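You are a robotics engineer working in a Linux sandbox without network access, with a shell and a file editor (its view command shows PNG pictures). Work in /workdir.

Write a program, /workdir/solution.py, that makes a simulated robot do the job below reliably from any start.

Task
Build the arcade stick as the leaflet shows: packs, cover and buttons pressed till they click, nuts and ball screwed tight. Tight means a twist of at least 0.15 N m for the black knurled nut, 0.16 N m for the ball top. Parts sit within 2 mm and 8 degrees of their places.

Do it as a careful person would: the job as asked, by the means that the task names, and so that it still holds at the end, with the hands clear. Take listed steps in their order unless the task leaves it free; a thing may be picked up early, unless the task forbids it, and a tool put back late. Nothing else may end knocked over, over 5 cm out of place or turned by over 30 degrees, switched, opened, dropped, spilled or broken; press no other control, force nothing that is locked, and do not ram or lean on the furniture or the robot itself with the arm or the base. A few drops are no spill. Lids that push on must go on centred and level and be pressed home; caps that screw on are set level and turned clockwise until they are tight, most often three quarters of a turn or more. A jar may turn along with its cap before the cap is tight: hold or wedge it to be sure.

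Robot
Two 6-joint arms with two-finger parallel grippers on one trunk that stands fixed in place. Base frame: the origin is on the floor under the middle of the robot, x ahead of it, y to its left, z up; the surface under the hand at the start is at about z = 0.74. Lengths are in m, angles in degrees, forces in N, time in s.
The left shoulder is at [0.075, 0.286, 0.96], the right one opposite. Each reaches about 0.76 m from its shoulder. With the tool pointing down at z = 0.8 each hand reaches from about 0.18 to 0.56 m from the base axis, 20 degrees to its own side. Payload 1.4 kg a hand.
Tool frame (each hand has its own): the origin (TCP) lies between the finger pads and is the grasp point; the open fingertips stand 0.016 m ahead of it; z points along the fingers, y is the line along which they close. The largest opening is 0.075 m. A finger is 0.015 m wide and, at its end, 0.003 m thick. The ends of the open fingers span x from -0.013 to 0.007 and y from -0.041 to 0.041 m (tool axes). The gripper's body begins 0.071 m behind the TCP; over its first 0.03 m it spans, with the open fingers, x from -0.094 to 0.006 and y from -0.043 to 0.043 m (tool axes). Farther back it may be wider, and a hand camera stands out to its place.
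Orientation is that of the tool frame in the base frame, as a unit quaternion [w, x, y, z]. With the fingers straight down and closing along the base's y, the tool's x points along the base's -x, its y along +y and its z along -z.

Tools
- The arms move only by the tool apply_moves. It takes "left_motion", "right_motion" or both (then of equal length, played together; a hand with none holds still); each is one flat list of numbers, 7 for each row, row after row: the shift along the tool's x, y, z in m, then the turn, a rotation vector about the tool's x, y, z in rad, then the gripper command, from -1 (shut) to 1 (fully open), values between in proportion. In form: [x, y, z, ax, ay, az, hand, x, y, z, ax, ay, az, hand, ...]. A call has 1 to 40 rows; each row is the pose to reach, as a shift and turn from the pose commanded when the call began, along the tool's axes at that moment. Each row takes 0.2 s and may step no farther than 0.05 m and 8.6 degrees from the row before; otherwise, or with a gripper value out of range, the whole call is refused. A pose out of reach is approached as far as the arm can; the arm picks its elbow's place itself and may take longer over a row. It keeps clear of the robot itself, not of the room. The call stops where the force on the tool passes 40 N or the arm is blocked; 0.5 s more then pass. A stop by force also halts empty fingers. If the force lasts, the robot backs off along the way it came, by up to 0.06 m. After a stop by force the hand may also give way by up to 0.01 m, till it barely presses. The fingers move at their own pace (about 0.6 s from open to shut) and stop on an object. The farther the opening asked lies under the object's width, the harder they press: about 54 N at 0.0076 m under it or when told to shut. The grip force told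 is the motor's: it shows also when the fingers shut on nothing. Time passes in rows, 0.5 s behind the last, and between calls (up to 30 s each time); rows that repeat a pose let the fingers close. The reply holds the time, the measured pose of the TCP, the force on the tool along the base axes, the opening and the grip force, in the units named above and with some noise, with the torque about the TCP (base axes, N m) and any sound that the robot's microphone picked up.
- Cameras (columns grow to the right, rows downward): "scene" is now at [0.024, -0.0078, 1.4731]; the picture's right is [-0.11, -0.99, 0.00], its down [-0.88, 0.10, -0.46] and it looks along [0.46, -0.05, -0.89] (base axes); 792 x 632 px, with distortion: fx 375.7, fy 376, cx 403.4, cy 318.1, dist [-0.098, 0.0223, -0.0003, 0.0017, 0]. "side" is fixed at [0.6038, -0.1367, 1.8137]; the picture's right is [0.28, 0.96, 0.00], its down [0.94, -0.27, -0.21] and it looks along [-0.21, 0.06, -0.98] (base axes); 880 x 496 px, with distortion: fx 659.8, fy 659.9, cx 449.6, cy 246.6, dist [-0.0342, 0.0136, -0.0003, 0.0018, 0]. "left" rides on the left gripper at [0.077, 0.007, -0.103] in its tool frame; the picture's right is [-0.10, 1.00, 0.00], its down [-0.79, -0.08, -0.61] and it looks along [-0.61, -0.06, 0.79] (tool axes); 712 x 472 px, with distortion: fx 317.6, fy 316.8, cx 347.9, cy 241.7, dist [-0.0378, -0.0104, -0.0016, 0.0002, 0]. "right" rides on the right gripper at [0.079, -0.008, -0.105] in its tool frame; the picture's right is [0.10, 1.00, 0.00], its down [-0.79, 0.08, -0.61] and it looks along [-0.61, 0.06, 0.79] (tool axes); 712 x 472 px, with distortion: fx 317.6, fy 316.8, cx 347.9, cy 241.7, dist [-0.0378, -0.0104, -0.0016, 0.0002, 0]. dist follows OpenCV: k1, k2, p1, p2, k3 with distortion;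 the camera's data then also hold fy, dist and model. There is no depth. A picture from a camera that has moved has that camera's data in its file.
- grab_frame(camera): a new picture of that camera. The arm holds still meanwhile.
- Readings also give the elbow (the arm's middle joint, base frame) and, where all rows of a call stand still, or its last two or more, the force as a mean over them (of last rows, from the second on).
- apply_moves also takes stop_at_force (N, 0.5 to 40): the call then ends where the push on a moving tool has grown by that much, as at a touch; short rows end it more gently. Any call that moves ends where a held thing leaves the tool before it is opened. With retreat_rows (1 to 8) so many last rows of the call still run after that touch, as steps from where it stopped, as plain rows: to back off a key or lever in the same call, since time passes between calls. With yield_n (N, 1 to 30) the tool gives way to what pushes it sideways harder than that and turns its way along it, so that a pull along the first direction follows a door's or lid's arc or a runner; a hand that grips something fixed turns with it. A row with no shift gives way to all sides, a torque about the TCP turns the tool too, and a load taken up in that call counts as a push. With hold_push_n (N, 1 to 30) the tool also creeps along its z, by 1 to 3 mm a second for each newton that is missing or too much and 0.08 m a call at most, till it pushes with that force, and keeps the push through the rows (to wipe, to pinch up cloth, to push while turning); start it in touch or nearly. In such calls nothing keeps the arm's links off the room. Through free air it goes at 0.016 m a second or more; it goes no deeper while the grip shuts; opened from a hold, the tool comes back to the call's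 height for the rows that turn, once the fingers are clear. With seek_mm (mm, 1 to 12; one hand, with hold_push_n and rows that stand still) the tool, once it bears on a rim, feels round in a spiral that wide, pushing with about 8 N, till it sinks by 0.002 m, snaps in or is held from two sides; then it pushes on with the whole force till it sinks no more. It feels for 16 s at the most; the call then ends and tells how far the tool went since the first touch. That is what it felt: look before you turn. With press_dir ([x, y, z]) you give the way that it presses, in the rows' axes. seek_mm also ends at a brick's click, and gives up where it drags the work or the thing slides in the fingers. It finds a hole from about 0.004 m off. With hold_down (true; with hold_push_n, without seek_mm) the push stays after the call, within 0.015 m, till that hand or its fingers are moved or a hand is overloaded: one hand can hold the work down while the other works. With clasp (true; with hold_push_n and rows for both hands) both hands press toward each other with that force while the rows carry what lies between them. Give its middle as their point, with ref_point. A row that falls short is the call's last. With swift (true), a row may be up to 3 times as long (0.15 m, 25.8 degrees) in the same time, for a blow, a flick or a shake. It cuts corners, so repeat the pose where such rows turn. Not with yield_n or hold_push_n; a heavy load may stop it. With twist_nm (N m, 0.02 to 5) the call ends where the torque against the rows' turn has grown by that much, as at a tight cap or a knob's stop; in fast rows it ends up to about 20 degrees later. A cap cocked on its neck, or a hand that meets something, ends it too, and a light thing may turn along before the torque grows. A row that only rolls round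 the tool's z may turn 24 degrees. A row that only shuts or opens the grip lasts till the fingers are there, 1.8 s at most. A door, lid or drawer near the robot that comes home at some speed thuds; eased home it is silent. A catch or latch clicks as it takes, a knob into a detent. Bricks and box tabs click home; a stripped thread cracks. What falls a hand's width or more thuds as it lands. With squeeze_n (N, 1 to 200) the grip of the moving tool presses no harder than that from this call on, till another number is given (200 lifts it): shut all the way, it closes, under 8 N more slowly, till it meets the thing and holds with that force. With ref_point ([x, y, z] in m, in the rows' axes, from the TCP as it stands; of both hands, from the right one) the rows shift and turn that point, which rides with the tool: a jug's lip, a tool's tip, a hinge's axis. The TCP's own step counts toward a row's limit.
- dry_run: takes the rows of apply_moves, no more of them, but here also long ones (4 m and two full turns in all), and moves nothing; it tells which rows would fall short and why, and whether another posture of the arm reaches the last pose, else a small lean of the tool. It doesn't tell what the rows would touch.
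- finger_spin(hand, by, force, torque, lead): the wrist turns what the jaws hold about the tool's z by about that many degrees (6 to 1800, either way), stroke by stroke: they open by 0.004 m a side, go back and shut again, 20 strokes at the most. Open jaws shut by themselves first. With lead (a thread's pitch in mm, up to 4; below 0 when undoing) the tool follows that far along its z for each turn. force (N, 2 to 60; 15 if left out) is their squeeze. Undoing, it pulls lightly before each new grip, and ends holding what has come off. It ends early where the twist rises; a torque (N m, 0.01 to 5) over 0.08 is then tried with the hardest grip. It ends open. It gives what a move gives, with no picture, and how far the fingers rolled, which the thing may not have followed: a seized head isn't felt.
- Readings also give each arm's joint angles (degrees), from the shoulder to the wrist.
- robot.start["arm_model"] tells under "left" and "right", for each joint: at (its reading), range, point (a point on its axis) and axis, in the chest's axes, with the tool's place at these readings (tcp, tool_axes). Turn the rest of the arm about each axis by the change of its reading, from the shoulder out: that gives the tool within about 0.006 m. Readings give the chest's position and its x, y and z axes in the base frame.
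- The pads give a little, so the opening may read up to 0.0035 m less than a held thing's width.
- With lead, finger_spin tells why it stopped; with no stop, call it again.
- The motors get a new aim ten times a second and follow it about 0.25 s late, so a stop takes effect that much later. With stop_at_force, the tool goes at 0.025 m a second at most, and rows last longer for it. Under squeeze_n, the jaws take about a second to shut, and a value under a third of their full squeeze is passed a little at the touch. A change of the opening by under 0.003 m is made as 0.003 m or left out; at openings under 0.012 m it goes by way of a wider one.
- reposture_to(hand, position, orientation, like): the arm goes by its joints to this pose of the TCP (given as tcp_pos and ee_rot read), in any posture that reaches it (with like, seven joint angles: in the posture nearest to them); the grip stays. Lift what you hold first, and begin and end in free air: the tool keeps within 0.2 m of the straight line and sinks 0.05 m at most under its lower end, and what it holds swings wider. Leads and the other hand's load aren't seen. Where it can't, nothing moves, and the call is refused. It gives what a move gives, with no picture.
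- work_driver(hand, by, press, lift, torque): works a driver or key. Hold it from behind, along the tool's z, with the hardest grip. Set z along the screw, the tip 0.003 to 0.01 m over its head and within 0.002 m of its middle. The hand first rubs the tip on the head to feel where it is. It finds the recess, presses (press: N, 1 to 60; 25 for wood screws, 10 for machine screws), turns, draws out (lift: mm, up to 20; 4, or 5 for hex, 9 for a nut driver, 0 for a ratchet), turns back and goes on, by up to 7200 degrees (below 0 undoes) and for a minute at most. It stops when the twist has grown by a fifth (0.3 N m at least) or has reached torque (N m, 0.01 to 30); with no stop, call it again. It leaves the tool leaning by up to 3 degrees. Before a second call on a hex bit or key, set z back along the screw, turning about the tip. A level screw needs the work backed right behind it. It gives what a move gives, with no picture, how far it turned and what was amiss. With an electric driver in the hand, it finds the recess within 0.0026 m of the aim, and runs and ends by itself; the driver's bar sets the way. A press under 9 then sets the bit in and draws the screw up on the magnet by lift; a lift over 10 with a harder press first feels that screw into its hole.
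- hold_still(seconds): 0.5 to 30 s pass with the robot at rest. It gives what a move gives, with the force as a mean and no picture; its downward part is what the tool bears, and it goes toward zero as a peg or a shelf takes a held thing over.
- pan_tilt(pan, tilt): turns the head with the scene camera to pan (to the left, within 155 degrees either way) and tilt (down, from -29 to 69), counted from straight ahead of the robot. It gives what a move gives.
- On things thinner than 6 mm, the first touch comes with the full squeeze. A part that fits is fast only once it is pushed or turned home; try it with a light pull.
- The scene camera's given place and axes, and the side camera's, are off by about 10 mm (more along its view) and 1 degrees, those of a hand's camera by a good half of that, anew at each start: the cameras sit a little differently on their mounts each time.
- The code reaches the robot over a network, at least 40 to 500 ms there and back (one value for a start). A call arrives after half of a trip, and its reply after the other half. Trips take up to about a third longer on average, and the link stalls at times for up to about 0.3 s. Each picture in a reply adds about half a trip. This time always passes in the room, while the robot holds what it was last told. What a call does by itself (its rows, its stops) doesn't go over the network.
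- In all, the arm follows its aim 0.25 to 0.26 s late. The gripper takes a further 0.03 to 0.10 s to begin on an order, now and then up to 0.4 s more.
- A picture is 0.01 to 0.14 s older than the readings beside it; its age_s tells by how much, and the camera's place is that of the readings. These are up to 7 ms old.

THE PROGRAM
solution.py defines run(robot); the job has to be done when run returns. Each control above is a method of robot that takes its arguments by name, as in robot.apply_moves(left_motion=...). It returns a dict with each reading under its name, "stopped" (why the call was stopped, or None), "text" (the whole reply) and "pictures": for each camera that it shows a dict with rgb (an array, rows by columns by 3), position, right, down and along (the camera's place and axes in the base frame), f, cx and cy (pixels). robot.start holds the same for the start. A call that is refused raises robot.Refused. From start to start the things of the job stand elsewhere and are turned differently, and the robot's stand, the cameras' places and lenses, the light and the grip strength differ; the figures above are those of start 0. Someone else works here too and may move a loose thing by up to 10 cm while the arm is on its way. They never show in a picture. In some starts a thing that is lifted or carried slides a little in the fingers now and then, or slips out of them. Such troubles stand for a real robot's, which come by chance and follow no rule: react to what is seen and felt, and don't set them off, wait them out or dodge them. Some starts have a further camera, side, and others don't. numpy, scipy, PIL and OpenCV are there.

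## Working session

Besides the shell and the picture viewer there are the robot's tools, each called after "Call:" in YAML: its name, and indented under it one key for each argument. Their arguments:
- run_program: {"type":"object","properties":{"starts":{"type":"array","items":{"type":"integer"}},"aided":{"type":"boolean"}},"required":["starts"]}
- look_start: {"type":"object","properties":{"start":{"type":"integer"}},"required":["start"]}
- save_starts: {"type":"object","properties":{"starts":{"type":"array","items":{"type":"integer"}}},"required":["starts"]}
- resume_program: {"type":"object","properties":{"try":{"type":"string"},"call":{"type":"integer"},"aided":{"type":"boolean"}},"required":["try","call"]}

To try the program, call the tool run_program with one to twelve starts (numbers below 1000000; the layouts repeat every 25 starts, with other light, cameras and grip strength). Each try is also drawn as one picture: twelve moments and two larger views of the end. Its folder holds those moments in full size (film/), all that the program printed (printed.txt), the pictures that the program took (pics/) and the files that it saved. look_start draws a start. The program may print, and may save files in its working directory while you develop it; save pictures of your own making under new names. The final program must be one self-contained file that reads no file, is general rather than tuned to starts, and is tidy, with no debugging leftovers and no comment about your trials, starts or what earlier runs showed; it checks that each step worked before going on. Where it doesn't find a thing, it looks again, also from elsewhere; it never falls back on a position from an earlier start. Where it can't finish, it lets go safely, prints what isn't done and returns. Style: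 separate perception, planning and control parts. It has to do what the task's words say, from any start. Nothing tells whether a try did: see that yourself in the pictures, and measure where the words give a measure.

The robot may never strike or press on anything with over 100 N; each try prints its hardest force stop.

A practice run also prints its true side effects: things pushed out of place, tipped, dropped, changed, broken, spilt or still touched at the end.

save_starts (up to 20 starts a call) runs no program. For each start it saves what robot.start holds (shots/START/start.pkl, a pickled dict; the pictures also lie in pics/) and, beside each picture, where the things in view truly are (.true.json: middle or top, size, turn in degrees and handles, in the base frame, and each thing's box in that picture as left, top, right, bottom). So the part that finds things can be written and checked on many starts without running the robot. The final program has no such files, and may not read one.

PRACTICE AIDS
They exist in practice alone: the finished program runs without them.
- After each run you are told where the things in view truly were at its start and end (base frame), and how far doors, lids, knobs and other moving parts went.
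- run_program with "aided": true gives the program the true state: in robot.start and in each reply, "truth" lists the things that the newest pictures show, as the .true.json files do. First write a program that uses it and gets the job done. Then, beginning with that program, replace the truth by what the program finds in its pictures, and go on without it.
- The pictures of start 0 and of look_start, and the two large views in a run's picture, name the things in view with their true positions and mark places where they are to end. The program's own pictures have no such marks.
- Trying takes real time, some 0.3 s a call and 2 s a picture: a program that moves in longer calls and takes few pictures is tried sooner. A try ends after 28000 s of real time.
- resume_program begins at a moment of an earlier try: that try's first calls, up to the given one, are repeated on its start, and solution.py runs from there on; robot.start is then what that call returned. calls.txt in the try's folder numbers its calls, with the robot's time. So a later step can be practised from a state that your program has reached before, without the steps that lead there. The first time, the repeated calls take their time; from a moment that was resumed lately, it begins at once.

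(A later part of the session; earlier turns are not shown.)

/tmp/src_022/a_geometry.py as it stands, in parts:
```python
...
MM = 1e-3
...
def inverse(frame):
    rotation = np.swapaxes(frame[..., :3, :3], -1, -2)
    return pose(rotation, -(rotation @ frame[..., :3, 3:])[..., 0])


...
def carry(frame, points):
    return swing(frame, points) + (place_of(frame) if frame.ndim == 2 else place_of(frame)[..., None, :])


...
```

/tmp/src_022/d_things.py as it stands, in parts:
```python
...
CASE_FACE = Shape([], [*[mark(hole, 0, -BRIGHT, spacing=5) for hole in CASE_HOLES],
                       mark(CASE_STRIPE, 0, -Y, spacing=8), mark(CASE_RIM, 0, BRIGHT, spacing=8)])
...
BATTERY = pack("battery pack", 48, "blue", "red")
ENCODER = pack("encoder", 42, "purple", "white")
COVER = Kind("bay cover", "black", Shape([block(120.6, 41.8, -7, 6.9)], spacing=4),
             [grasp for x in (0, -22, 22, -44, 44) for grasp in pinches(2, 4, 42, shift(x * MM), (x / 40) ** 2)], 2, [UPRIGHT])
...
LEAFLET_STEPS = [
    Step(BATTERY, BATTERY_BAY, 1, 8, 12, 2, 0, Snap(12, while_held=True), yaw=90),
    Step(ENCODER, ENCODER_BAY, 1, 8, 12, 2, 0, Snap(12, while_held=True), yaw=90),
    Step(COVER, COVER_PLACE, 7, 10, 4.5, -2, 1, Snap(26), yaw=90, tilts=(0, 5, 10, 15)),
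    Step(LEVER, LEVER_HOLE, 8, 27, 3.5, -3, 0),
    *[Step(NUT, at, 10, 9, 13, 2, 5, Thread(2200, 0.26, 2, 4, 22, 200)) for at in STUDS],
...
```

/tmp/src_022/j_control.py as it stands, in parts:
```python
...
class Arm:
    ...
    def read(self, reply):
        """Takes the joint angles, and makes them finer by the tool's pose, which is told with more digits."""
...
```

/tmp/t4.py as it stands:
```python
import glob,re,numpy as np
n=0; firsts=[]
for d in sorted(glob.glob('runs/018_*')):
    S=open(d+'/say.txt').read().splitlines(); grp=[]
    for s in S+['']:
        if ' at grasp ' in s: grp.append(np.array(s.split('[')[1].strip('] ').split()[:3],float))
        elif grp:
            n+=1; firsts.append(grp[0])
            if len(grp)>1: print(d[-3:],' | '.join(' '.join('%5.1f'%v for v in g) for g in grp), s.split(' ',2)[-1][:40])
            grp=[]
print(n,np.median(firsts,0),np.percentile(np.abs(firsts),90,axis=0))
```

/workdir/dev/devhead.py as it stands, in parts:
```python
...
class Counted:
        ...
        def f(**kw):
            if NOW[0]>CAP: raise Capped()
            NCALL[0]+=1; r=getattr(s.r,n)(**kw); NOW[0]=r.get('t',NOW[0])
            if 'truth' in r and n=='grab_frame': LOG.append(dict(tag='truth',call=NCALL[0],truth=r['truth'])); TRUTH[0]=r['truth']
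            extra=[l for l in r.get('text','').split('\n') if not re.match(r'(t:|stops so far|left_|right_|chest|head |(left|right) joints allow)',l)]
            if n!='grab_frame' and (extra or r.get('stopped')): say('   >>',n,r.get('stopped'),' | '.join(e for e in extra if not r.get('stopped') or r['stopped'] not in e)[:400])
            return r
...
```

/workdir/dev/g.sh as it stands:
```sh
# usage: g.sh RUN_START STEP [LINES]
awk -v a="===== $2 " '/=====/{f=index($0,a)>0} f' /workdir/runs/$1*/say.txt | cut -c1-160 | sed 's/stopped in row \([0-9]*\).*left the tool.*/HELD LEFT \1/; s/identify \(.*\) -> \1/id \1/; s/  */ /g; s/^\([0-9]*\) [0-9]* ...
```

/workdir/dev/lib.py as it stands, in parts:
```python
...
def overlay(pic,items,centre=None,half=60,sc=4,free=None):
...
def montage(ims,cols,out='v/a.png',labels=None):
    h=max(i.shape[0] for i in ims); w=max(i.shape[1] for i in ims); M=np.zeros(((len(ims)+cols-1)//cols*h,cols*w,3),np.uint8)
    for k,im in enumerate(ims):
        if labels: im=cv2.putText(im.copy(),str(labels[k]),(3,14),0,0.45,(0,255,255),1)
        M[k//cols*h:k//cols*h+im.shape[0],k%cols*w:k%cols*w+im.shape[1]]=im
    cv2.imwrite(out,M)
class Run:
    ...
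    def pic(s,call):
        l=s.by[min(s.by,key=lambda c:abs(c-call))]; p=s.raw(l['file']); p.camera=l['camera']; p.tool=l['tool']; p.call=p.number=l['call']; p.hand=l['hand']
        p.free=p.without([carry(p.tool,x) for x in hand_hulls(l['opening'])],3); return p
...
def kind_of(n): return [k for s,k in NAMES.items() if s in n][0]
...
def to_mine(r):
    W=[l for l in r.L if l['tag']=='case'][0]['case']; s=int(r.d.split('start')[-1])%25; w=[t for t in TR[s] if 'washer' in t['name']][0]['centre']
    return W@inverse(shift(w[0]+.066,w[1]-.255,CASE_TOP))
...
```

View /workdir/v/a.png

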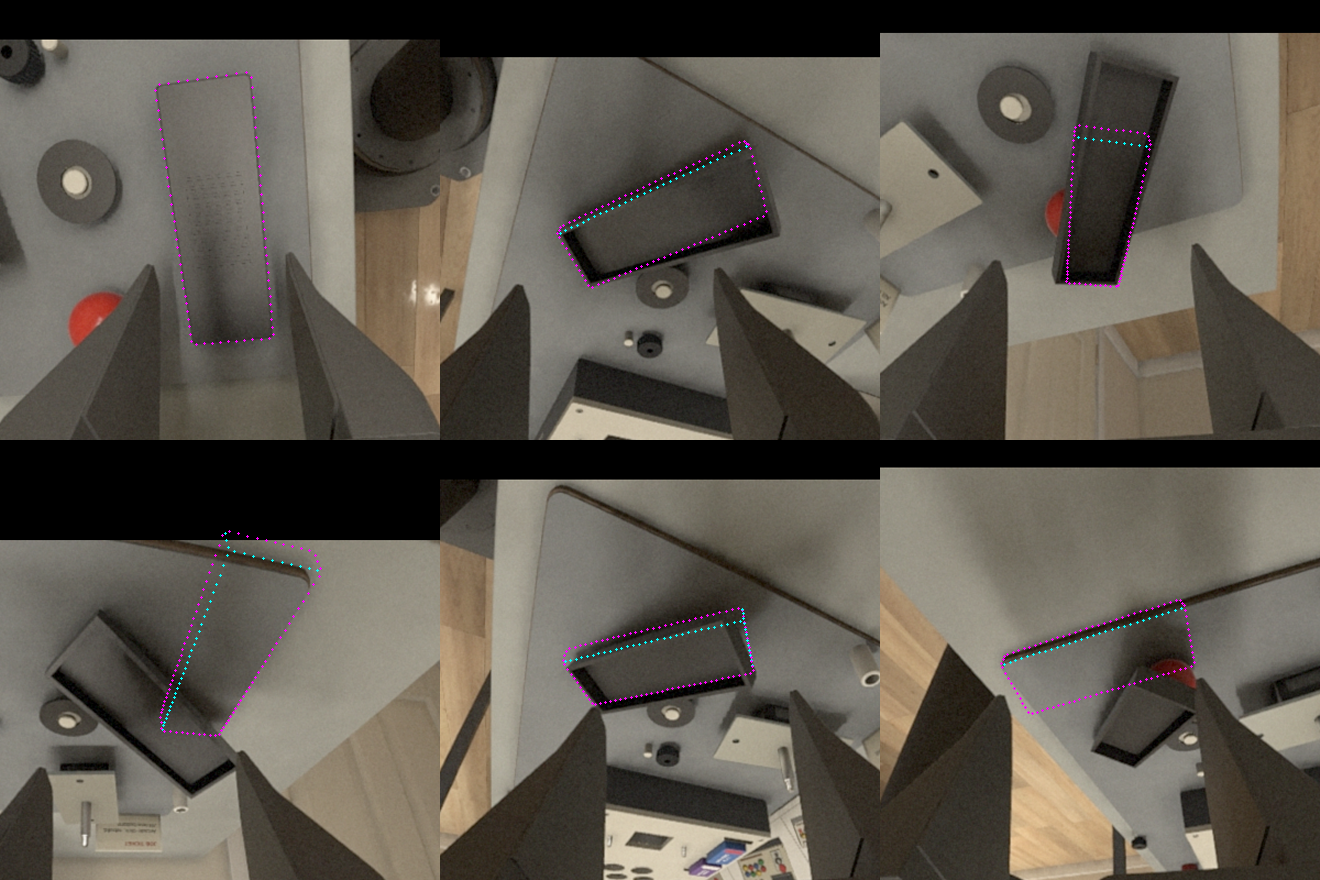

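```bash
cd /workdir; for f in runs/01[2-9]*/say.txt runs/02*/say.txt; do awk -v f=$(echo $f | cut -d/ -f2) '/=====/{s=$4" "$5" "$6} /MISHAP.*(left the tool|left the fingers)/{print f, $1, s}' $f; done; echo; bash dev/g.sh 023_start408 2 150
```

```text
014_start350 178 4 knurled nut
014_start350 185 4 knurled nut
014_start350 192 4 knurled nut
014_start350 199 4 knurled nut
014_start350 594 8 ball top
014_start351 159 4 knurled nut
014_start351 168 4 knurled nut
014_start351 175 4 knurled nut
014_start351 182 4 knurled nut
014_start351 353 8 ball top
014_start351 360 8 ball top
014_start351 367 8 ball top
014_start351 374 8 ball top
014_start352 588 8 ball top
014_start352 595 8 ball top
014_start352 602 8 ball top
014_start352 609 8 ball top
014_start354 361 5 knurled nut
014_start354 1879 13 yellow button
014_start355 152 4 knurled nut
014_start355 159 4 knurled nut
014_start355 166 4 knurled nut
014_start355 173 4 knurled nut
014_start356 142 4 knurled nut
014_start356 149 4 knurled nut
014_start356 158 4 knurled nut
014_start356 165 4 knurled nut
014_start357 168 4 knurled nut
014_start357 483 8 ball top
014_start357 494 8 ball top
014_start357 501 8 ball top
014_start357 516 8 ball top
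014_start358 187 3 lever unit
014_start358 643 8 ball top
014_start359 146 4 knurled nut
014_start359 155 4 knurled nut
014_start359 162 4 knurled nut
014_start359 308 8 ball top
014_start359 315 8 ball top
014_start359 328 8 ball top
014_start359 339 8 ball top
014_start360 403 8 ball top
014_start360 410 8 ball top
014_start360 417 8 ball top
014_start360 424 8 ball top
014_start360 798 18 red button
014_start361 167 4 knurled nut
014_start361 176 4 knurled nut
014_start361 185 4 knurled nut
014_start361 192 4 knurled nut
014_start361 235 5 knurled nut
014_start361 246 5 knurled nut
014_start361 257 5 knurled nut
014_start361 264 5 knurled nut
021_start380 105 3 lever unit
021_start381 654 18 red button
022_start387 42 0 battery pack
022_start392 123 3 lever unit
023_start398 208 5 knurled nut
023_start404 138 2 bay cover
023_start408 122 2 bay cover

108 ===== 2 bay cover cpu 24
112 id bay cover views 1 rivals 0 score 1.10 tilt 2 slant 24 [ 0.49 -0.75 -0.31] [387.59 238.71 754.69]
114 id bay cover views 2 rivals 0 score 0.93 tilt 1 slant 33 [-0.58 0.09 1.04] [387. 238.8 755.73]
114 id dust washer views 1 rivals 0 score 1.02 tilt 0 slant 44 [4.7 0.34 0.19] [474.97 184.8 757.89]
114 take bay cover left cost 7.7 lean 29 width 0.042 rough False
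117 id bay cover views 3 rivals 0 score 0.98 tilt 1 slant 10 [-0.03 0.51 0.34] [386.98 239.31 756.07]
118 at grasp [ 0. 0.32 -0.95 -0.03 -0.04 0.07]
119 gripped 0.0407 57.1 0.042
121 held bay cover evidence 0.73 0.85 0.84 support 0.89 49 [-0.32 0.03 0.93 0.04 -0.37 -0.09]
121 hover cost 5.8 lean 32
122 >> apply_moves HELD LEFT 9
122 MISHAP the left arm was stopped: HELD LEFT 9
125 ===== 2 bay cover cpu 26
134 id bay cover views 1 rivals 0 score 0.74 tilt 3 slant 40 [ 36.4 -31.86 -49.72] [604.31 74.42 755.28]
136 id bay cover views 1 rivals 0 score 0.72 tilt 1 slant 36 [ 31.33 -1.74 -50. ] [599.24 104.54 755. ]
136 id lever unit views 1 rivals 0 score 1.31 tilt 1 slant 46 [ 1.13 0.56 -0.39] [603.09 194.28 782.11]
139 id bay cover views 1 rivals 0 score 0.53 tilt 0 slant 50 [-46.41 35.81 -49.96] [521.5 142.1 755.04]
142 case [542.9 -72.43 806.83] support 0.88
144 id bay cover views 1 rivals 0 score 0.72 tilt 1 slant 23 [-6.6 0.85 0.32] [485.67 200.42 755.32]
146 id bay cover views 1 rivals 0 score 0.88 tilt 13 slant 33 [-7.85 0.19 1.98] [484.41 199.77 756.98]
148 id bay cover views 2 rivals 0 score 1.12 tilt 13 slant 39 [0.58 0.87 1.64] [484.99 200.64 758.61]
148 take bay cover left cost 8.9 lean 20 width 0.042 rough False
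151 id bay cover views 3 rivals 0 score 0.73 tilt 12 slant 11 [ 0.37 -0.86 0.65] [485.36 199.78 759.26]
152 at grasp [-1.04 0.13 -0.23 -0.01 0.21 0.13]
153 gripped 0.0409 57.1 0.042
155 held bay cover evidence 0.58 0.69 0.69 support 0.72 55 [ 0.67 -0. -0.31 -0.34 -0.45 -0.23]
155 hover cost 7.3 lean 27
158 held bay cover evidence 0.65 0.69 0.84 support 0.72 55 [-0.72 -0.04 -0.69 -0.05 2.57 -0.32]
159 lowered to 6.0 [-0.95 -4.07 9.33 -0.17 -0.37 -0.45] [3.2, -0.9, 2.6]
160 lowered to -2.0 [ 1.49 -4.47 10.09 -1.12 -0.76 -0.49] [-1.1, 1.3, 2.9]
161 hover cost 7.3 lean 25
164 held bay cover evidence 0.67 0.85 0.78 support 0.89 55 [ 0.66 0.08 0.72 -0.43 -2.5 0.11]
165 lowered to 6.0 [ 1.16 -2.26 11.91 -0.58 -0.73 -0.1 ] [2.6, -0.4, 4.1]
166 hover cost 7.2 lean 28
169 held bay cover evidence 0.59 0.68 0.82 support 0.86 49 [ 3.55 -0.32 -2.46 -0.16 -1.13 0.09]
169 MISHAP the bay cover has slid in the fingers 
171 ===== 2 bay cover cpu 31
171 set down [401.29 -0.32 801.42] cost 0.0 lean 0 tilt 24
182 case [547.45 -68.4 806.06] support 0.86
186 id bay cover views 1 rivals 0 score 0.93 tilt 1 slant 26 [ 0.31 -0.82 -0.02] [382.11 -8.82 754.98]
189 id bay cover views 2 rivals 0 score 1.01 tilt 0 slant 32 [-0.38 0.32 -0.25] [381.73 -8.51 754.73]
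190 take bay cover left cost 7.7 lean 30 width 0.042 rough False
193 id bay cover views 3 rivals 0 score 0.87 tilt 1 slant 5 [0.43 0.34 0.69] [382.16 -8.17 755.42]
193 id knurled nut views 1 rivals 0 score 1.52 tilt 0 slant 35 [ 1.35 0.58 -0.06] [379.6 103.79 754.94]
194 at grasp [-0.5 -2.14 1.81 -0.36 -0.07 -0.31]
196 at grasp [ 0.97 -0.43 0.66 -0.03 -0.17 -0.1 ]
197 gripped 0.0409 57.4 0.042
199 held bay cover evidence 0.44 0.76 0.76 support 0.79 55 [ 0.72 -0.25 0.9 0.37 0.2 -0.6 ]
199 hover cost 7.1 lean 31
202 held bay cover evidence 0.80 0.81 0.82 support 0.85 55 [ 0.63 0. -0.13 -0. -1.14 -0.03]
203 lowered to 6.0 [-0.29 -2.92 12.86 -0.98 -0.56 -0.26] [2.5, -0.6, 1.1]
204 hover cost 7.0 lean 32
207 held bay cover evidence 0.83 0.83 0.83 support 0.87 55 [ 0.11 -0.04 -0.11 -0.06 -0.23 0.08]
208 lowered to 6.0 [ 0.17 -1.6 13.22 -1.05 -0.17 -0.35] [4.9, 0.3, 2.1]
209 hover cost 7.0 lean 32
212 held bay cover evidence 0.82 0.81 0.83 support 0.84 55 [ 0.09 0.02 -0.04 0. -0.22 0.04]
213 lowered to 6.0 [-0.83 -2.39 13.08 -0.73 -0.33 -0.28] [-0.6, 0.8, 2.4]
214 MISHAP the bay cover did not go in 
216 ===== 2 bay cover cpu 37
216 set down [409.36 256.11 769.29] cost 14.7 lean 31 tilt 0
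227 id bay cover views 1 rivals 0 score 1.29 tilt 1 slant 24 [ 0.79 -0.53 -2.48] [407.61 227.22 755.21]
227 id knurled nut views 1 rivals 0 score 1.43 tilt 0 slant 39 [1.01 1.43 0.03] [482.02 234.22 755.03]
229 id bay cover views 2 rivals 0 score 0.87 tilt 1 slant 32 [-0.56 -0.15 0.86] [407.05 227.08 756.06]
229 take bay cover left cost 7.9 lean 30 width 0.042 rough False
232 id bay cover views 1 rivals 0 score 0.75 tilt 1 slant 27 [ 16.85 -62.12 -0.52] [423.9 164.96 755.55]
232 MISHAP the bay cover is no longer where it was 
234 ===== 2 bay cover cpu 39
240 id bay cover views 1 rivals 0 score 1.02 tilt 1 slant 28 [ 18.17 -62.05 -1.17] [425.22 165.03 754.9 ]
242 id bay cover views 2 rivals 0 score 1.06 tilt 1 slant 29 [-1.07 -7.54 -0.11] [424.16 157.48 754.79]
242 take bay cover left cost 8.0 lean 22 width 0.042 rough False
245 id bay cover views 3 rivals 0 score 0.96 tilt 0 slant 4 [ 0.73 -0.13 1.5 ] [424.88 157.35 756.28]
246 at grasp [ 1.1 0.57 -0.01 0.03 -0.24 -0.1 ]
247 gripped 0.0409 56.7 0.042
249 held bay cover evidence 0.40 0.81 0.81 support 0.85 55 [-1.2 0.07 0.72 0.13 -0.97 -0.12]
249 hover cost 7.3 lean 28
252 held bay cover evidence 0.85 0.87 0.87 support 0.91 55 [ 0.07 -0.08 0.12 0.11 -0.47 0.07]
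253 lowered to 6.0 [ 0.19 -4.32 11.82 -0.52 -0.67 -0.47] [2.9, -0.8, 4.5]
254 hover cost 7.3 lean 28
257 held bay cover evidence 0.77 0.81 0.81 support 0.85 55 [ 0.28 0. 0.16 -0.07 -0.94 0.07]
258 lowered to 6.0 [-1.75 -2.03 11.65 -0.45 -0.2 -0.44] [-0.2, 1.2, 1.3]
259 hover cost 7.3 lean 29
262 held bay cover evidence 0.66 0.68 0.68 support 0.68 55 [ 0.01 0.04 0.01 0.02 0.01 -0.03]
263 lowered to 6.0 [-0.36 -0.72 3.45 0.14 -0.15 -0.13] [3.7, -1.3, 1.2]
264 lowered to -2.0 [ 0.06 -1.23 2.77 -0.38 -0.2 -0.21] [-4.1, 2.2, 1.9]
267 press right lean 38
272 >> apply_moves stopped in row 6 (right hand): the arm was blocked (hand on something outside); the commanded pose is now the measured one 
274 press right lean 38
280 >> apply_moves stopped in row 6 (right hand): the arm was blocked (hand on something outside); the commanded pose is now the measured one 
285 id bay cover views 1 rivals 0 score 0.92 tilt 0 slant 47 [0.29 1.75 0.19] [606.55 10.59 805.19]
288 id bay cover views 2 rivals 0 score 1.10 tilt 1 slant 45 [ 0.01 -2.13 0.43] [606.57 8.46 805.62]
288 MISHAP the bay cover is not home on its seat 
288 GAVE UP carry_out
```

```bash
cd /workdir; for r in 021_start383 022_start389 021_start382 023_start407 018_start364 023_start403; do echo "## $r"; bash dev/g.sh $r 2 60 | grep -v " id \|at grasp\|gripped" | head -24; done; cat > /tmp/a3.py <<'E'
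exec(open('dev/lib.py').read())
r=Run('023_start408'); ims=[]; M=to_mine(r); W=[l for l in r.L if l['tag']=='case'][0]['case']; print(W.round(4)); print((W@LEAFLET_STEPS[2].seat).round(4))
last=None
for c in sorted(r.truths):
    for t in r.truths[c]:
        if ('cover' in t['name'] and 150<c<300 or 'cover' not in t['name'] and c==207 and kind_of(t['name']) in (BATTERY,ENCODER)) and (t['centre'],t['yaw'])!=last: print(c,t['name'],(carry(inverse(W)@M,np.array(t['centre']))/MM).round(1),t['yaw']); last=(t['centre'],t['yaw'])
for c in (207,257,262):
    p=r.pic(c); f=[l for l in r.L if l['tag']=='held' and l['call']==p.call][-1]; ims.append(overlay(p,[(COVER.shape,f['frame']),(CASE_FACE,W)],half=230,sc=1))
    print(c,(inverse(W)@f['frame']).round(4))
for c in (285,288):
    p=r.pic(c); f=[l for l in r.L if l['tag']=='fit' and l['call']==p.call and l['kind']=='bay cover'][-1]; ims.append(overlay(p,[(COVER.shape,f['frame']),(CASE_FACE,W)],half=230,sc=1))
montage(ims,3)
E
python3 /tmp/a3.py 2>&1 | tail -50
```

```text
## 021_start383
91 ===== 2 bay cover cpu 20
96 take bay cover left cost 7.8 lean 30 width 0.042 rough False
105 held bay cover evidence 0.56 0.83 0.85 support 0.88 43 [-0.13 -0.43 0.69 0.08 0.09 -0.64]
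105 hover cost 5.9 lean 31
108 held bay cover evidence 0.83 0.85 0.84 support 0.90 43 [-0.81 -0.04 -0.66 0.01 0.2 0.02]
109 lowered to 6.0 [-1.45 0.32 2.56 0.14 0.12 0.03] [5.6, -1.7, 0.6]
110 lowered to -2.0 [ 0.36 -1.34 1.64 -0.69 0.03 -0.05] [7.8, 0.5, 3.1]
113 press right lean 38
118 >> apply_moves stopped in row 6 (right hand): the arm was blocked (hand on something outside); the commanded pose is now the measured one heard: sna
120 done bay cover fast True
## 022_start389
99 ===== 2 bay cover cpu 23
102 identify red button -> ball top views 1 rivals 0 score 1.57 tilt 3 slant 34 [-1.24 1.4 2.71] [386.83 74.84 765.21]
102 bore False -0.00 shown 1001 turned 0 tilt 3 [ 2.1 -3.37 -4.68]
104 take bay cover left cost 7.6 lean 30 width 0.042 rough False
111 held bay cover evidence 0.62 0.86 0.86 support 0.91 50 [-0.66 0.5 -0.2 -0.05 0.08 0.54]
111 hover cost 5.6 lean 31
114 held bay cover evidence 0.80 0.86 0.86 support 0.91 49 [ 0.81 -0.09 0.42 0. -0.03 0. ]
115 lowered to 6.0 [-2.14 -1.39 3.31 0.39 0.17 -0.08] [-2.0, 0.5, 1.0]
116 lowered to -2.0 [-0.38 -1.43 1.94 -0.33 -0.4 -0.17] [2.7, -1.5, 1.5]
119 press right lean 38
124 >> apply_moves stopped in row 6 (right hand): the arm was blocked (hand on something outside); the commanded pose is now the measured one heard: sna
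126 done bay cover fast True
## 021_start382
71 ===== 2 bay cover cpu 15
76 take bay cover left cost 6.0 lean 22 width 0.042 rough False
83 held bay cover evidence 0.66 0.87 0.83 support 0.92 45 [-0.5 0.24 0.87 0.06 0.05 0.49]
83 hover cost 5.2 lean 24
86 held bay cover evidence 0.85 0.86 0.86 support 0.91 46 [-0.36 -0.05 0.23 -0.01 0.02 -0.01]
87 lowered to 6.0 [-1.78 -3.05 5.49 0.2 0.21 -0.09] [-2.0, 0.2, -0.4]
88 lowered to -2.0 [ 0.15 -1.62 0.17 -0.42 -0. -0.07] [2.5, 1.5, 3.4]
90 press left lean 30
95 >> apply_moves stopped in row 6 (left hand): the arm was blocked (hand on something outside); the commanded pose is now the measured one heard: snap
97 done bay cover fast True
## 023_start407
80 ===== 2 bay cover cpu 14
85 take bay cover left cost 6.0 lean 23 width 0.042 rough False
92 held bay cover evidence 0.52 0.83 0.82 support 0.87 51 [ 1.06 0.36 -0.64 -0.05 -0.21 0.75]
92 hover cost 5.2 lean 25
95 held bay cover evidence 0.81 0.81 0.72 support 0.85 51 [-0.07 -0.09 0.03 0.02 0.19 -0.06]
96 lowered to 6.0 [-0.82 -1.59 4.58 0.3 0.04 -0.08] [2.2, -0.1, 0.3]
97 lowered to -2.0 [ 0.17 -1.42 1.74 -0.55 -0.11 -0.04] [1.3, 0.2, -0.2]
99 press left lean 38
104 >> apply_moves stopped in row 6 (left hand): the arm was blocked (hand on something outside); the commanded pose is now the measured one heard: snap
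106 done bay cover fast True
## 018_start364
95 ===== 2 bay cover cpu 27
100 take bay cover left cost 6.5 lean 30 width 0.042 rough False
107 held bay cover evidence 0.70 0.77 0.77 support 0.80 55 [ 0.58 -0.2 0.16 0.04 -0.63 -0.46]
107 hover cost 5.5 lean 32
110 held bay cover evidence 0.81 0.84 0.64 support 0.88 55 [ 0.18 -0.1 0.19 0.03 -0.63 0.03]
111 lowered to 6.0 [ 1.62 -3.17 4.56 -0.15 -0.57 -0.14] [5.8, -2.5, 0.1]
112 lowered to -2.0 [-1.81 -0.61 0.72 -0.42 0.4 -0.25] [5.6, -0.4, 2.0]
115 press right lean 38
120 >> apply_moves stopped in row 6 (right hand): the arm was blocked (hand on something outside); the commanded pose is now the measured one heard: sna
122 done bay cover fast True
## 023_start403
70 ===== 2 bay cover cpu 13
76 take bay cover left cost 5.4 lean 30 width 0.042 rough False
85 held bay cover evidence 0.56 0.82 0.82 support 0.87 47 [ 0.21 0.36 1.08 -0.06 0.6 0.31]
85 hover cost 3.4 lean 30
88 held bay cover evidence 0.79 0.86 0.86 support 0.91 47 [-1.39 -0.01 0.2 -0.12 0.03 -0.01]
89 lowered to 6.0 [-1.83 -3.97 3.04 0.2 -0.07 -0.3 ] [2.6, -0.2, 0.1]
90 lowered to -2.0 [ 0.1 -0.86 1.99 -0.27 -0.32 -0.19] [0.3, 0.2, 1.9]
93 press right lean 30
98 >> apply_moves stopped in row 6 (right hand): the arm was blocked (hand on something outside); the commanded pose is now the measured one heard: snap
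100 done bay cover fast True
[[ 1.   -0.02  0.    0.55]
 [ 0.02  1.    0.   -0.07]
 [ 0.    0.    1.    0.8 ]
 [ 0.    0.    0.    1.  ]]
[[-0.02 -1.    0.    0.61]
 [ 1.   -0.02  0.    0.01]
 [ 0.    0.    1.    0.81]
 [ 0.    0.    0.    1.  ]]
151 bay cover [-55. 271. -38.] 83.0
155 bay cover [-56. 271.  -6.] 83.0
158 bay cover [58. 80. 39.] 90.0
164 bay cover [59. 77. 33.] 90.0
169 bay cover [58. 78. 37.] 90.0
179 bay cover [-163.   63.  -43.] 29.0
199 bay cover [-162.   63.   -8.] 29.0
202 bay cover [57. 76. 31.] -90.0
207 battery pack [ 62. 103.   1.] -90.0
207 encoder module [62. 48.  1.] -90.0
207 bay cover [60. 78. 44.] -90.0
212 bay cover [56. 80. 27.] -90.0
224 bay cover [-133.  298.  -43.] -91.0
232 bay cover [-117.  229.  -43.] -90.0
249 bay cover [-115.  228.   -8.] -90.0
252 bay cover [60. 78. 44.] -90.0
257 bay cover [55. 76. 30.] -91.0
262 bay cover [62. 77. 46.] -91.0
285 bay cover [62. 77.  9.] -90.0
207 [[-0.    0.98 -0.18  0.06]
 [-1.   -0.    0.01  0.08]
 [ 0.01  0.18  0.98  0.04]
 [ 0.    0.    0.    1.  ]]
257 [[ 0.   -0.97 -0.24  0.06]
 [ 1.    0.01 -0.02  0.08]
 [ 0.02 -0.24  0.97  0.03]
 [ 0.    0.    0.    1.  ]]
262 [[ 0.01 -0.96 -0.26  0.06]
 [ 1.    0.    0.01  0.07]
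 [-0.01 -0.27  0.96  0.04]
 [ 0.    0.    0.    1.  ]]
```

View /workdir/v/a.png

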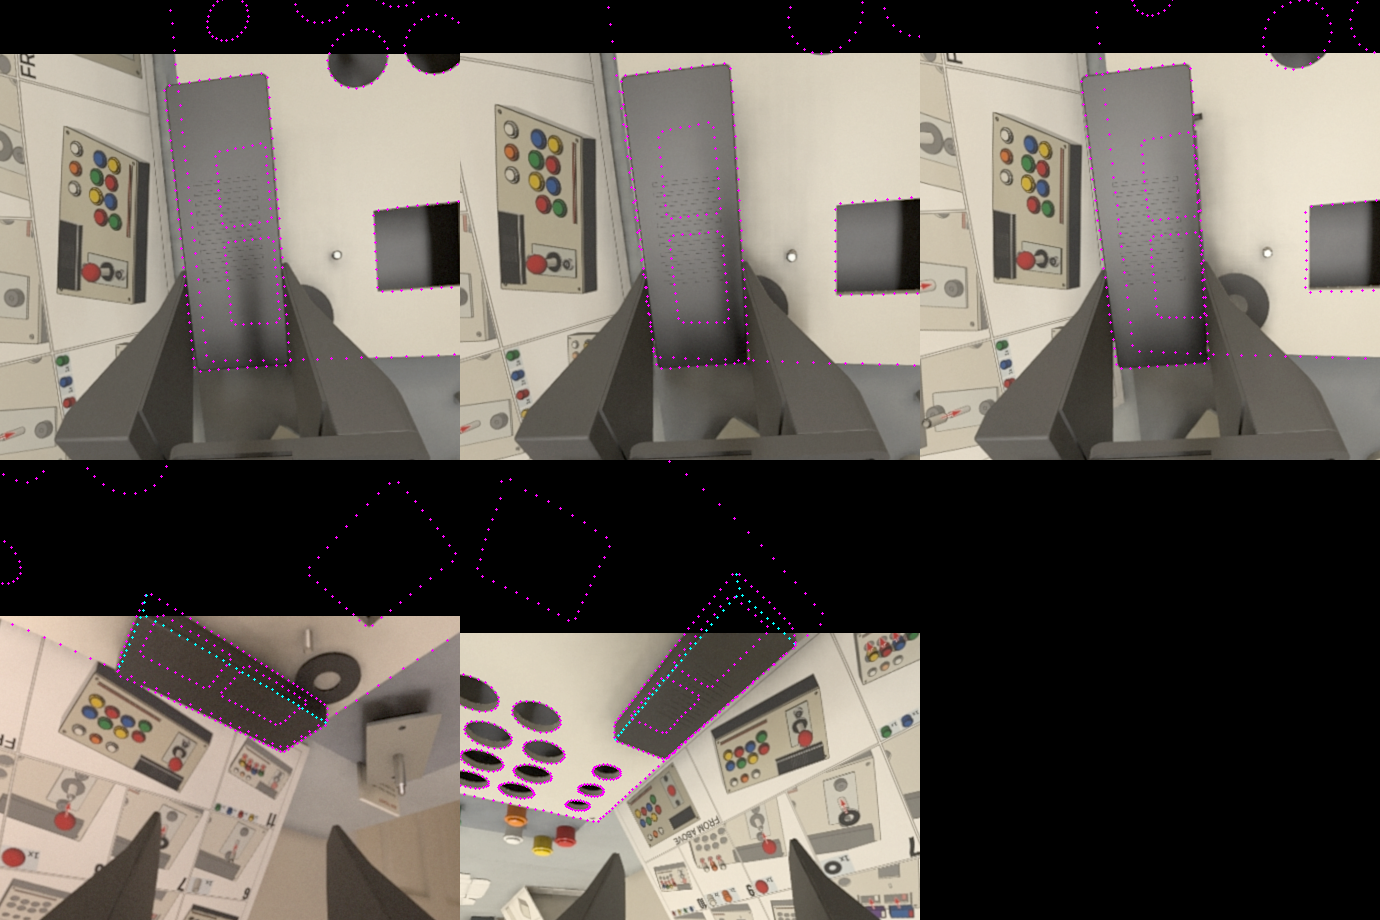

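```bash
cd /workdir; cat > /tmp/a4.py <<'E'
exec(open('dev/lib.py').read())
r=Run('023_start408'); M=to_mine(r); W=[l for l in r.L if l['tag']=='case'][0]['case']
last=None
for c in sorted(r.truths):
    for t in r.truths[c]:
        if 'washer' in t['name'] and c<300 and (t['centre'])!=last: print(c,t['name'],(carry(inverse(W)@M,np.array(t['centre']))/MM).round(1),t['yaw']); last=t['centre']
E
python3 /tmp/a4.py; bash dev/g.sh 023_start404 0 50; python3 /tmp/t4.py 2>&1 | tail -15
```

```text
6 dust washer [-66. 255. -40.] -90.0
129 dust washer [-58. 251. -39.] -84.0
155 dust washer [-58. 251.  -6.] -84.0
158 dust washer [ 34. 128.   7.] -74.0
164 dust washer [ 40. 124.   8.] -76.0
169 dust washer [ 36. 126.   7.] -78.0
207 dust washer [ 36. 125.   7.] -79.0
212 dust washer [ 36. 124.   7.] -79.0
224 dust washer [ 34. 121.   7.] -79.0
257 dust washer [ 35. 119.   7.] -80.0
262 dust washer [ 32. 121.   6.] -86.0
285 dust washer [ 28. 123.   1.] -82.0
31 ===== 0 battery pack cpu 7
34 id battery pack views 1 rivals 0 score 1.54 tilt 0 slant 28 [-9.09 3.11 -7.16] [580.46 219.86 756.85]
34 take battery pack left cost 9.1 lean 15 width 0.028 rough False
37 id battery pack views 2 rivals 0 score 1.49 tilt 0 slant 39 [-0.3 -0.08 -0.36] [580.16 219.77 756.49]
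37 id shaft sleeve views 1 rivals 0 score 1.15 tilt 1 slant 30 [-6.98 0.45 0.09] [540.32 260.57 762.59]
38 at grasp [ 7.06 -0.7 2.68 -0.41 -1.43 -0.07]
40 at grasp [ 5.87 -1.81 3.34 -0.2 -1.56 0.17]
42 at grasp [ 4.47 0.43 4.66 -0.04 -1.25 0.25]
43 MISHAP something is in the way of the left hand 
45 ===== 0 battery pack cpu 12
51 id battery pack views 1 rivals 0 score 1.45 tilt 0 slant 32 [0.06 0.11 0.23] [580.22 219.88 756.71]
51 take battery pack left cost 13.1 lean 15 width 0.028 rough False
54 id battery pack views 2 rivals 0 score 1.51 tilt 0 slant 36 [ 0.15 -0.44 0.23] [580.37 219.44 756.95]
54 id lever unit views 1 rivals 2 score 0.07 tilt 1 slant 49 [-6.19 1.55 0.45] [540.56 117.4 782.95]
55 at grasp [ 5.14 1.77 5.53 0. -1.32 0.23]
57 at grasp [ 3.33 -0.9 3.43 -0.11 -0.93 -0.06]
59 at grasp [ 3.44 0.93 4.03 -0.05 -0.96 -0. ]
60 MISHAP something is in the way of the left hand 
62 ===== 0 battery pack cpu 16
68 case [498.48 -96.65 797.26] support 0.92
70 id battery pack views 1 rivals 0 score 1.50 tilt 0 slant 27 [-9.83 0.47 -7.33] [579.98 219.73 756.67]
70 id lever unit views 1 rivals 0 score 1.57 tilt 0 slant 38 [1.45 0.56 0.63] [530.62 171.23 783.13]
70 take battery pack left cost 13.7 lean 22 width 0.048 rough False
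73 id battery pack views 2 rivals 0 score 1.16 tilt 0 slant 40 [ 0.64 -1.11 0.23] [580.62 218.62 756.9 ]
73 id shaft sleeve views 1 rivals 0 score 0.74 tilt 1 slant 34 [-3.03 -0.34 -0.12] [541.55 259.27 762.38]
74 at grasp [-1.57 0.39 -2.4 -0.06 0.17 -0.02]
76 at grasp [ 1.94 -0.74 2.22 -0.06 -0.44 -0.05]
78 at grasp [ 0.35 -2.06 2.45 0.06 -0.3 -0.06]
80 gripped 0.0468 51.5 0.048
82 held battery pack evidence 0.45 0.72 0.73 support 0.53 78 [ 0.75 -0.09 -0.4 0.34 -0.62 -0.19]
82 set down [375.76 -55.35 781.99] cost 9.2 lean 22 tilt 0
89 id battery pack views 1 rivals 0 score 1.23 tilt 0 slant 25 [ 0.07 3.51 -0.49] [374.35 -52.88 756.69]
89 id knurled nut views 1 rivals 0 score 1.29 tilt 0 slant 37 [ 0.77 -0.53 0.09] [324.83 -62.37 755.09]
89 take battery pack left cost 2.9 lean 30 width 0.048 rough False
92 id battery pack views 2 rivals 0 score 1.52 tilt 1 slant 47 [-0.09 0.04 0.13] [374.25 -52.84 756.82]
93 at grasp [-0.25 -1.72 0.98 -0.28 -0.14 -0.32]
94 gripped 0.0468 50.9 0.048
96 held battery pack evidence 0.69 0.75 0.67 support 0.58 69 [ 0.02 0.09 -0.05 0.22 1.01 -0.24]
96 hover cost 1.1 lean 27
99 held battery pack evidence 0.74 0.81 0.73 support 0.58 70 [ 0.06 0.04 -0.04 0.02 -0.59 0.04]
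100 lowered to 2.0 [-0.15 -1.25 5.17 -0.16 -0.03 -0.12] [1.6, -0.7, 1.8]
101 push 12 [-1.58 -0.53 -5.22 0.1 0.53 -0.06] [3.7, -2.5, 8.4]
102 >> apply_moves None heard: snap
102 push 17 [ -2.74 0.56 -12.78 0.47 1.18 -0.06] [-1.6, 1.6, 13.9]
105 done battery pack fast True
371   0.7  -1.3   1.6 |   1.6  -0.4   2.4 |   1.2   0.4   1.5 gripped 0.0316 49.4 0.033
371   2.2  -0.6   7.1 |   3.0  -0.4   6.5 |   2.4   0.9   6.7 MISHAP something is in the way of the le
371   0.5  -0.6   5.9 |   1.4  -0.2   6.0 |   2.1   0.3   6.4 MISHAP something is in the way of the le
371   3.3  -0.2   7.0 |   3.3  -0.2   6.6 |   3.1   0.3   6.8 MISHAP something is in the way of the le
371   1.6  -1.2   3.5 |  -1.0   0.9  -0.6 gripped 0.0316 50.0 0.033
372  -1.5  -0.4  -1.5 |   1.5  -0.2   1.1 gripped 0.0468 51.0 0.048
372  -0.3   2.5  -0.1 |   0.9   2.8  -0.4 |  -0.6   0.1  -0.0 gripped 0.0258 51.4 0.027
372   1.6   0.8   2.3 |   2.0  -0.1  -2.8 |  -1.8   0.2  -1.9 gripped 0.0316 51.4 0.033
372   0.9   0.8   1.7 |   1.1  -0.1  -1.9 |   1.6   2.2   0.9 gripped 0.0316 51.6 0.033
372  -0.7  -0.3  -2.7 |  -0.3   0.3  -0.8 gripped 0.0314 50.9 0.033
372   2.2  -1.8   0.6 |  -1.6  -0.6   0.3 gripped 0.0314 50.9 0.033
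372   0.3  -0.8   1.7 |   1.4   0.7   1.6 |   1.9   0.2   0.5 gripped 0.0314 50.8 0.033
373  -0.6  -0.0  -2.0 |  -1.2  -2.3  -2.6 |  -1.7  -2.2  -4.7 MISHAP something is in the way of the ri
373  -0.2   0.8  -2.5 |   0.3   0.6  -0.6 gripped 0.0256 51.9 0.027
305 [ 0.45 -0.08  0.24] [1.876 1.528 2.32 ]
```

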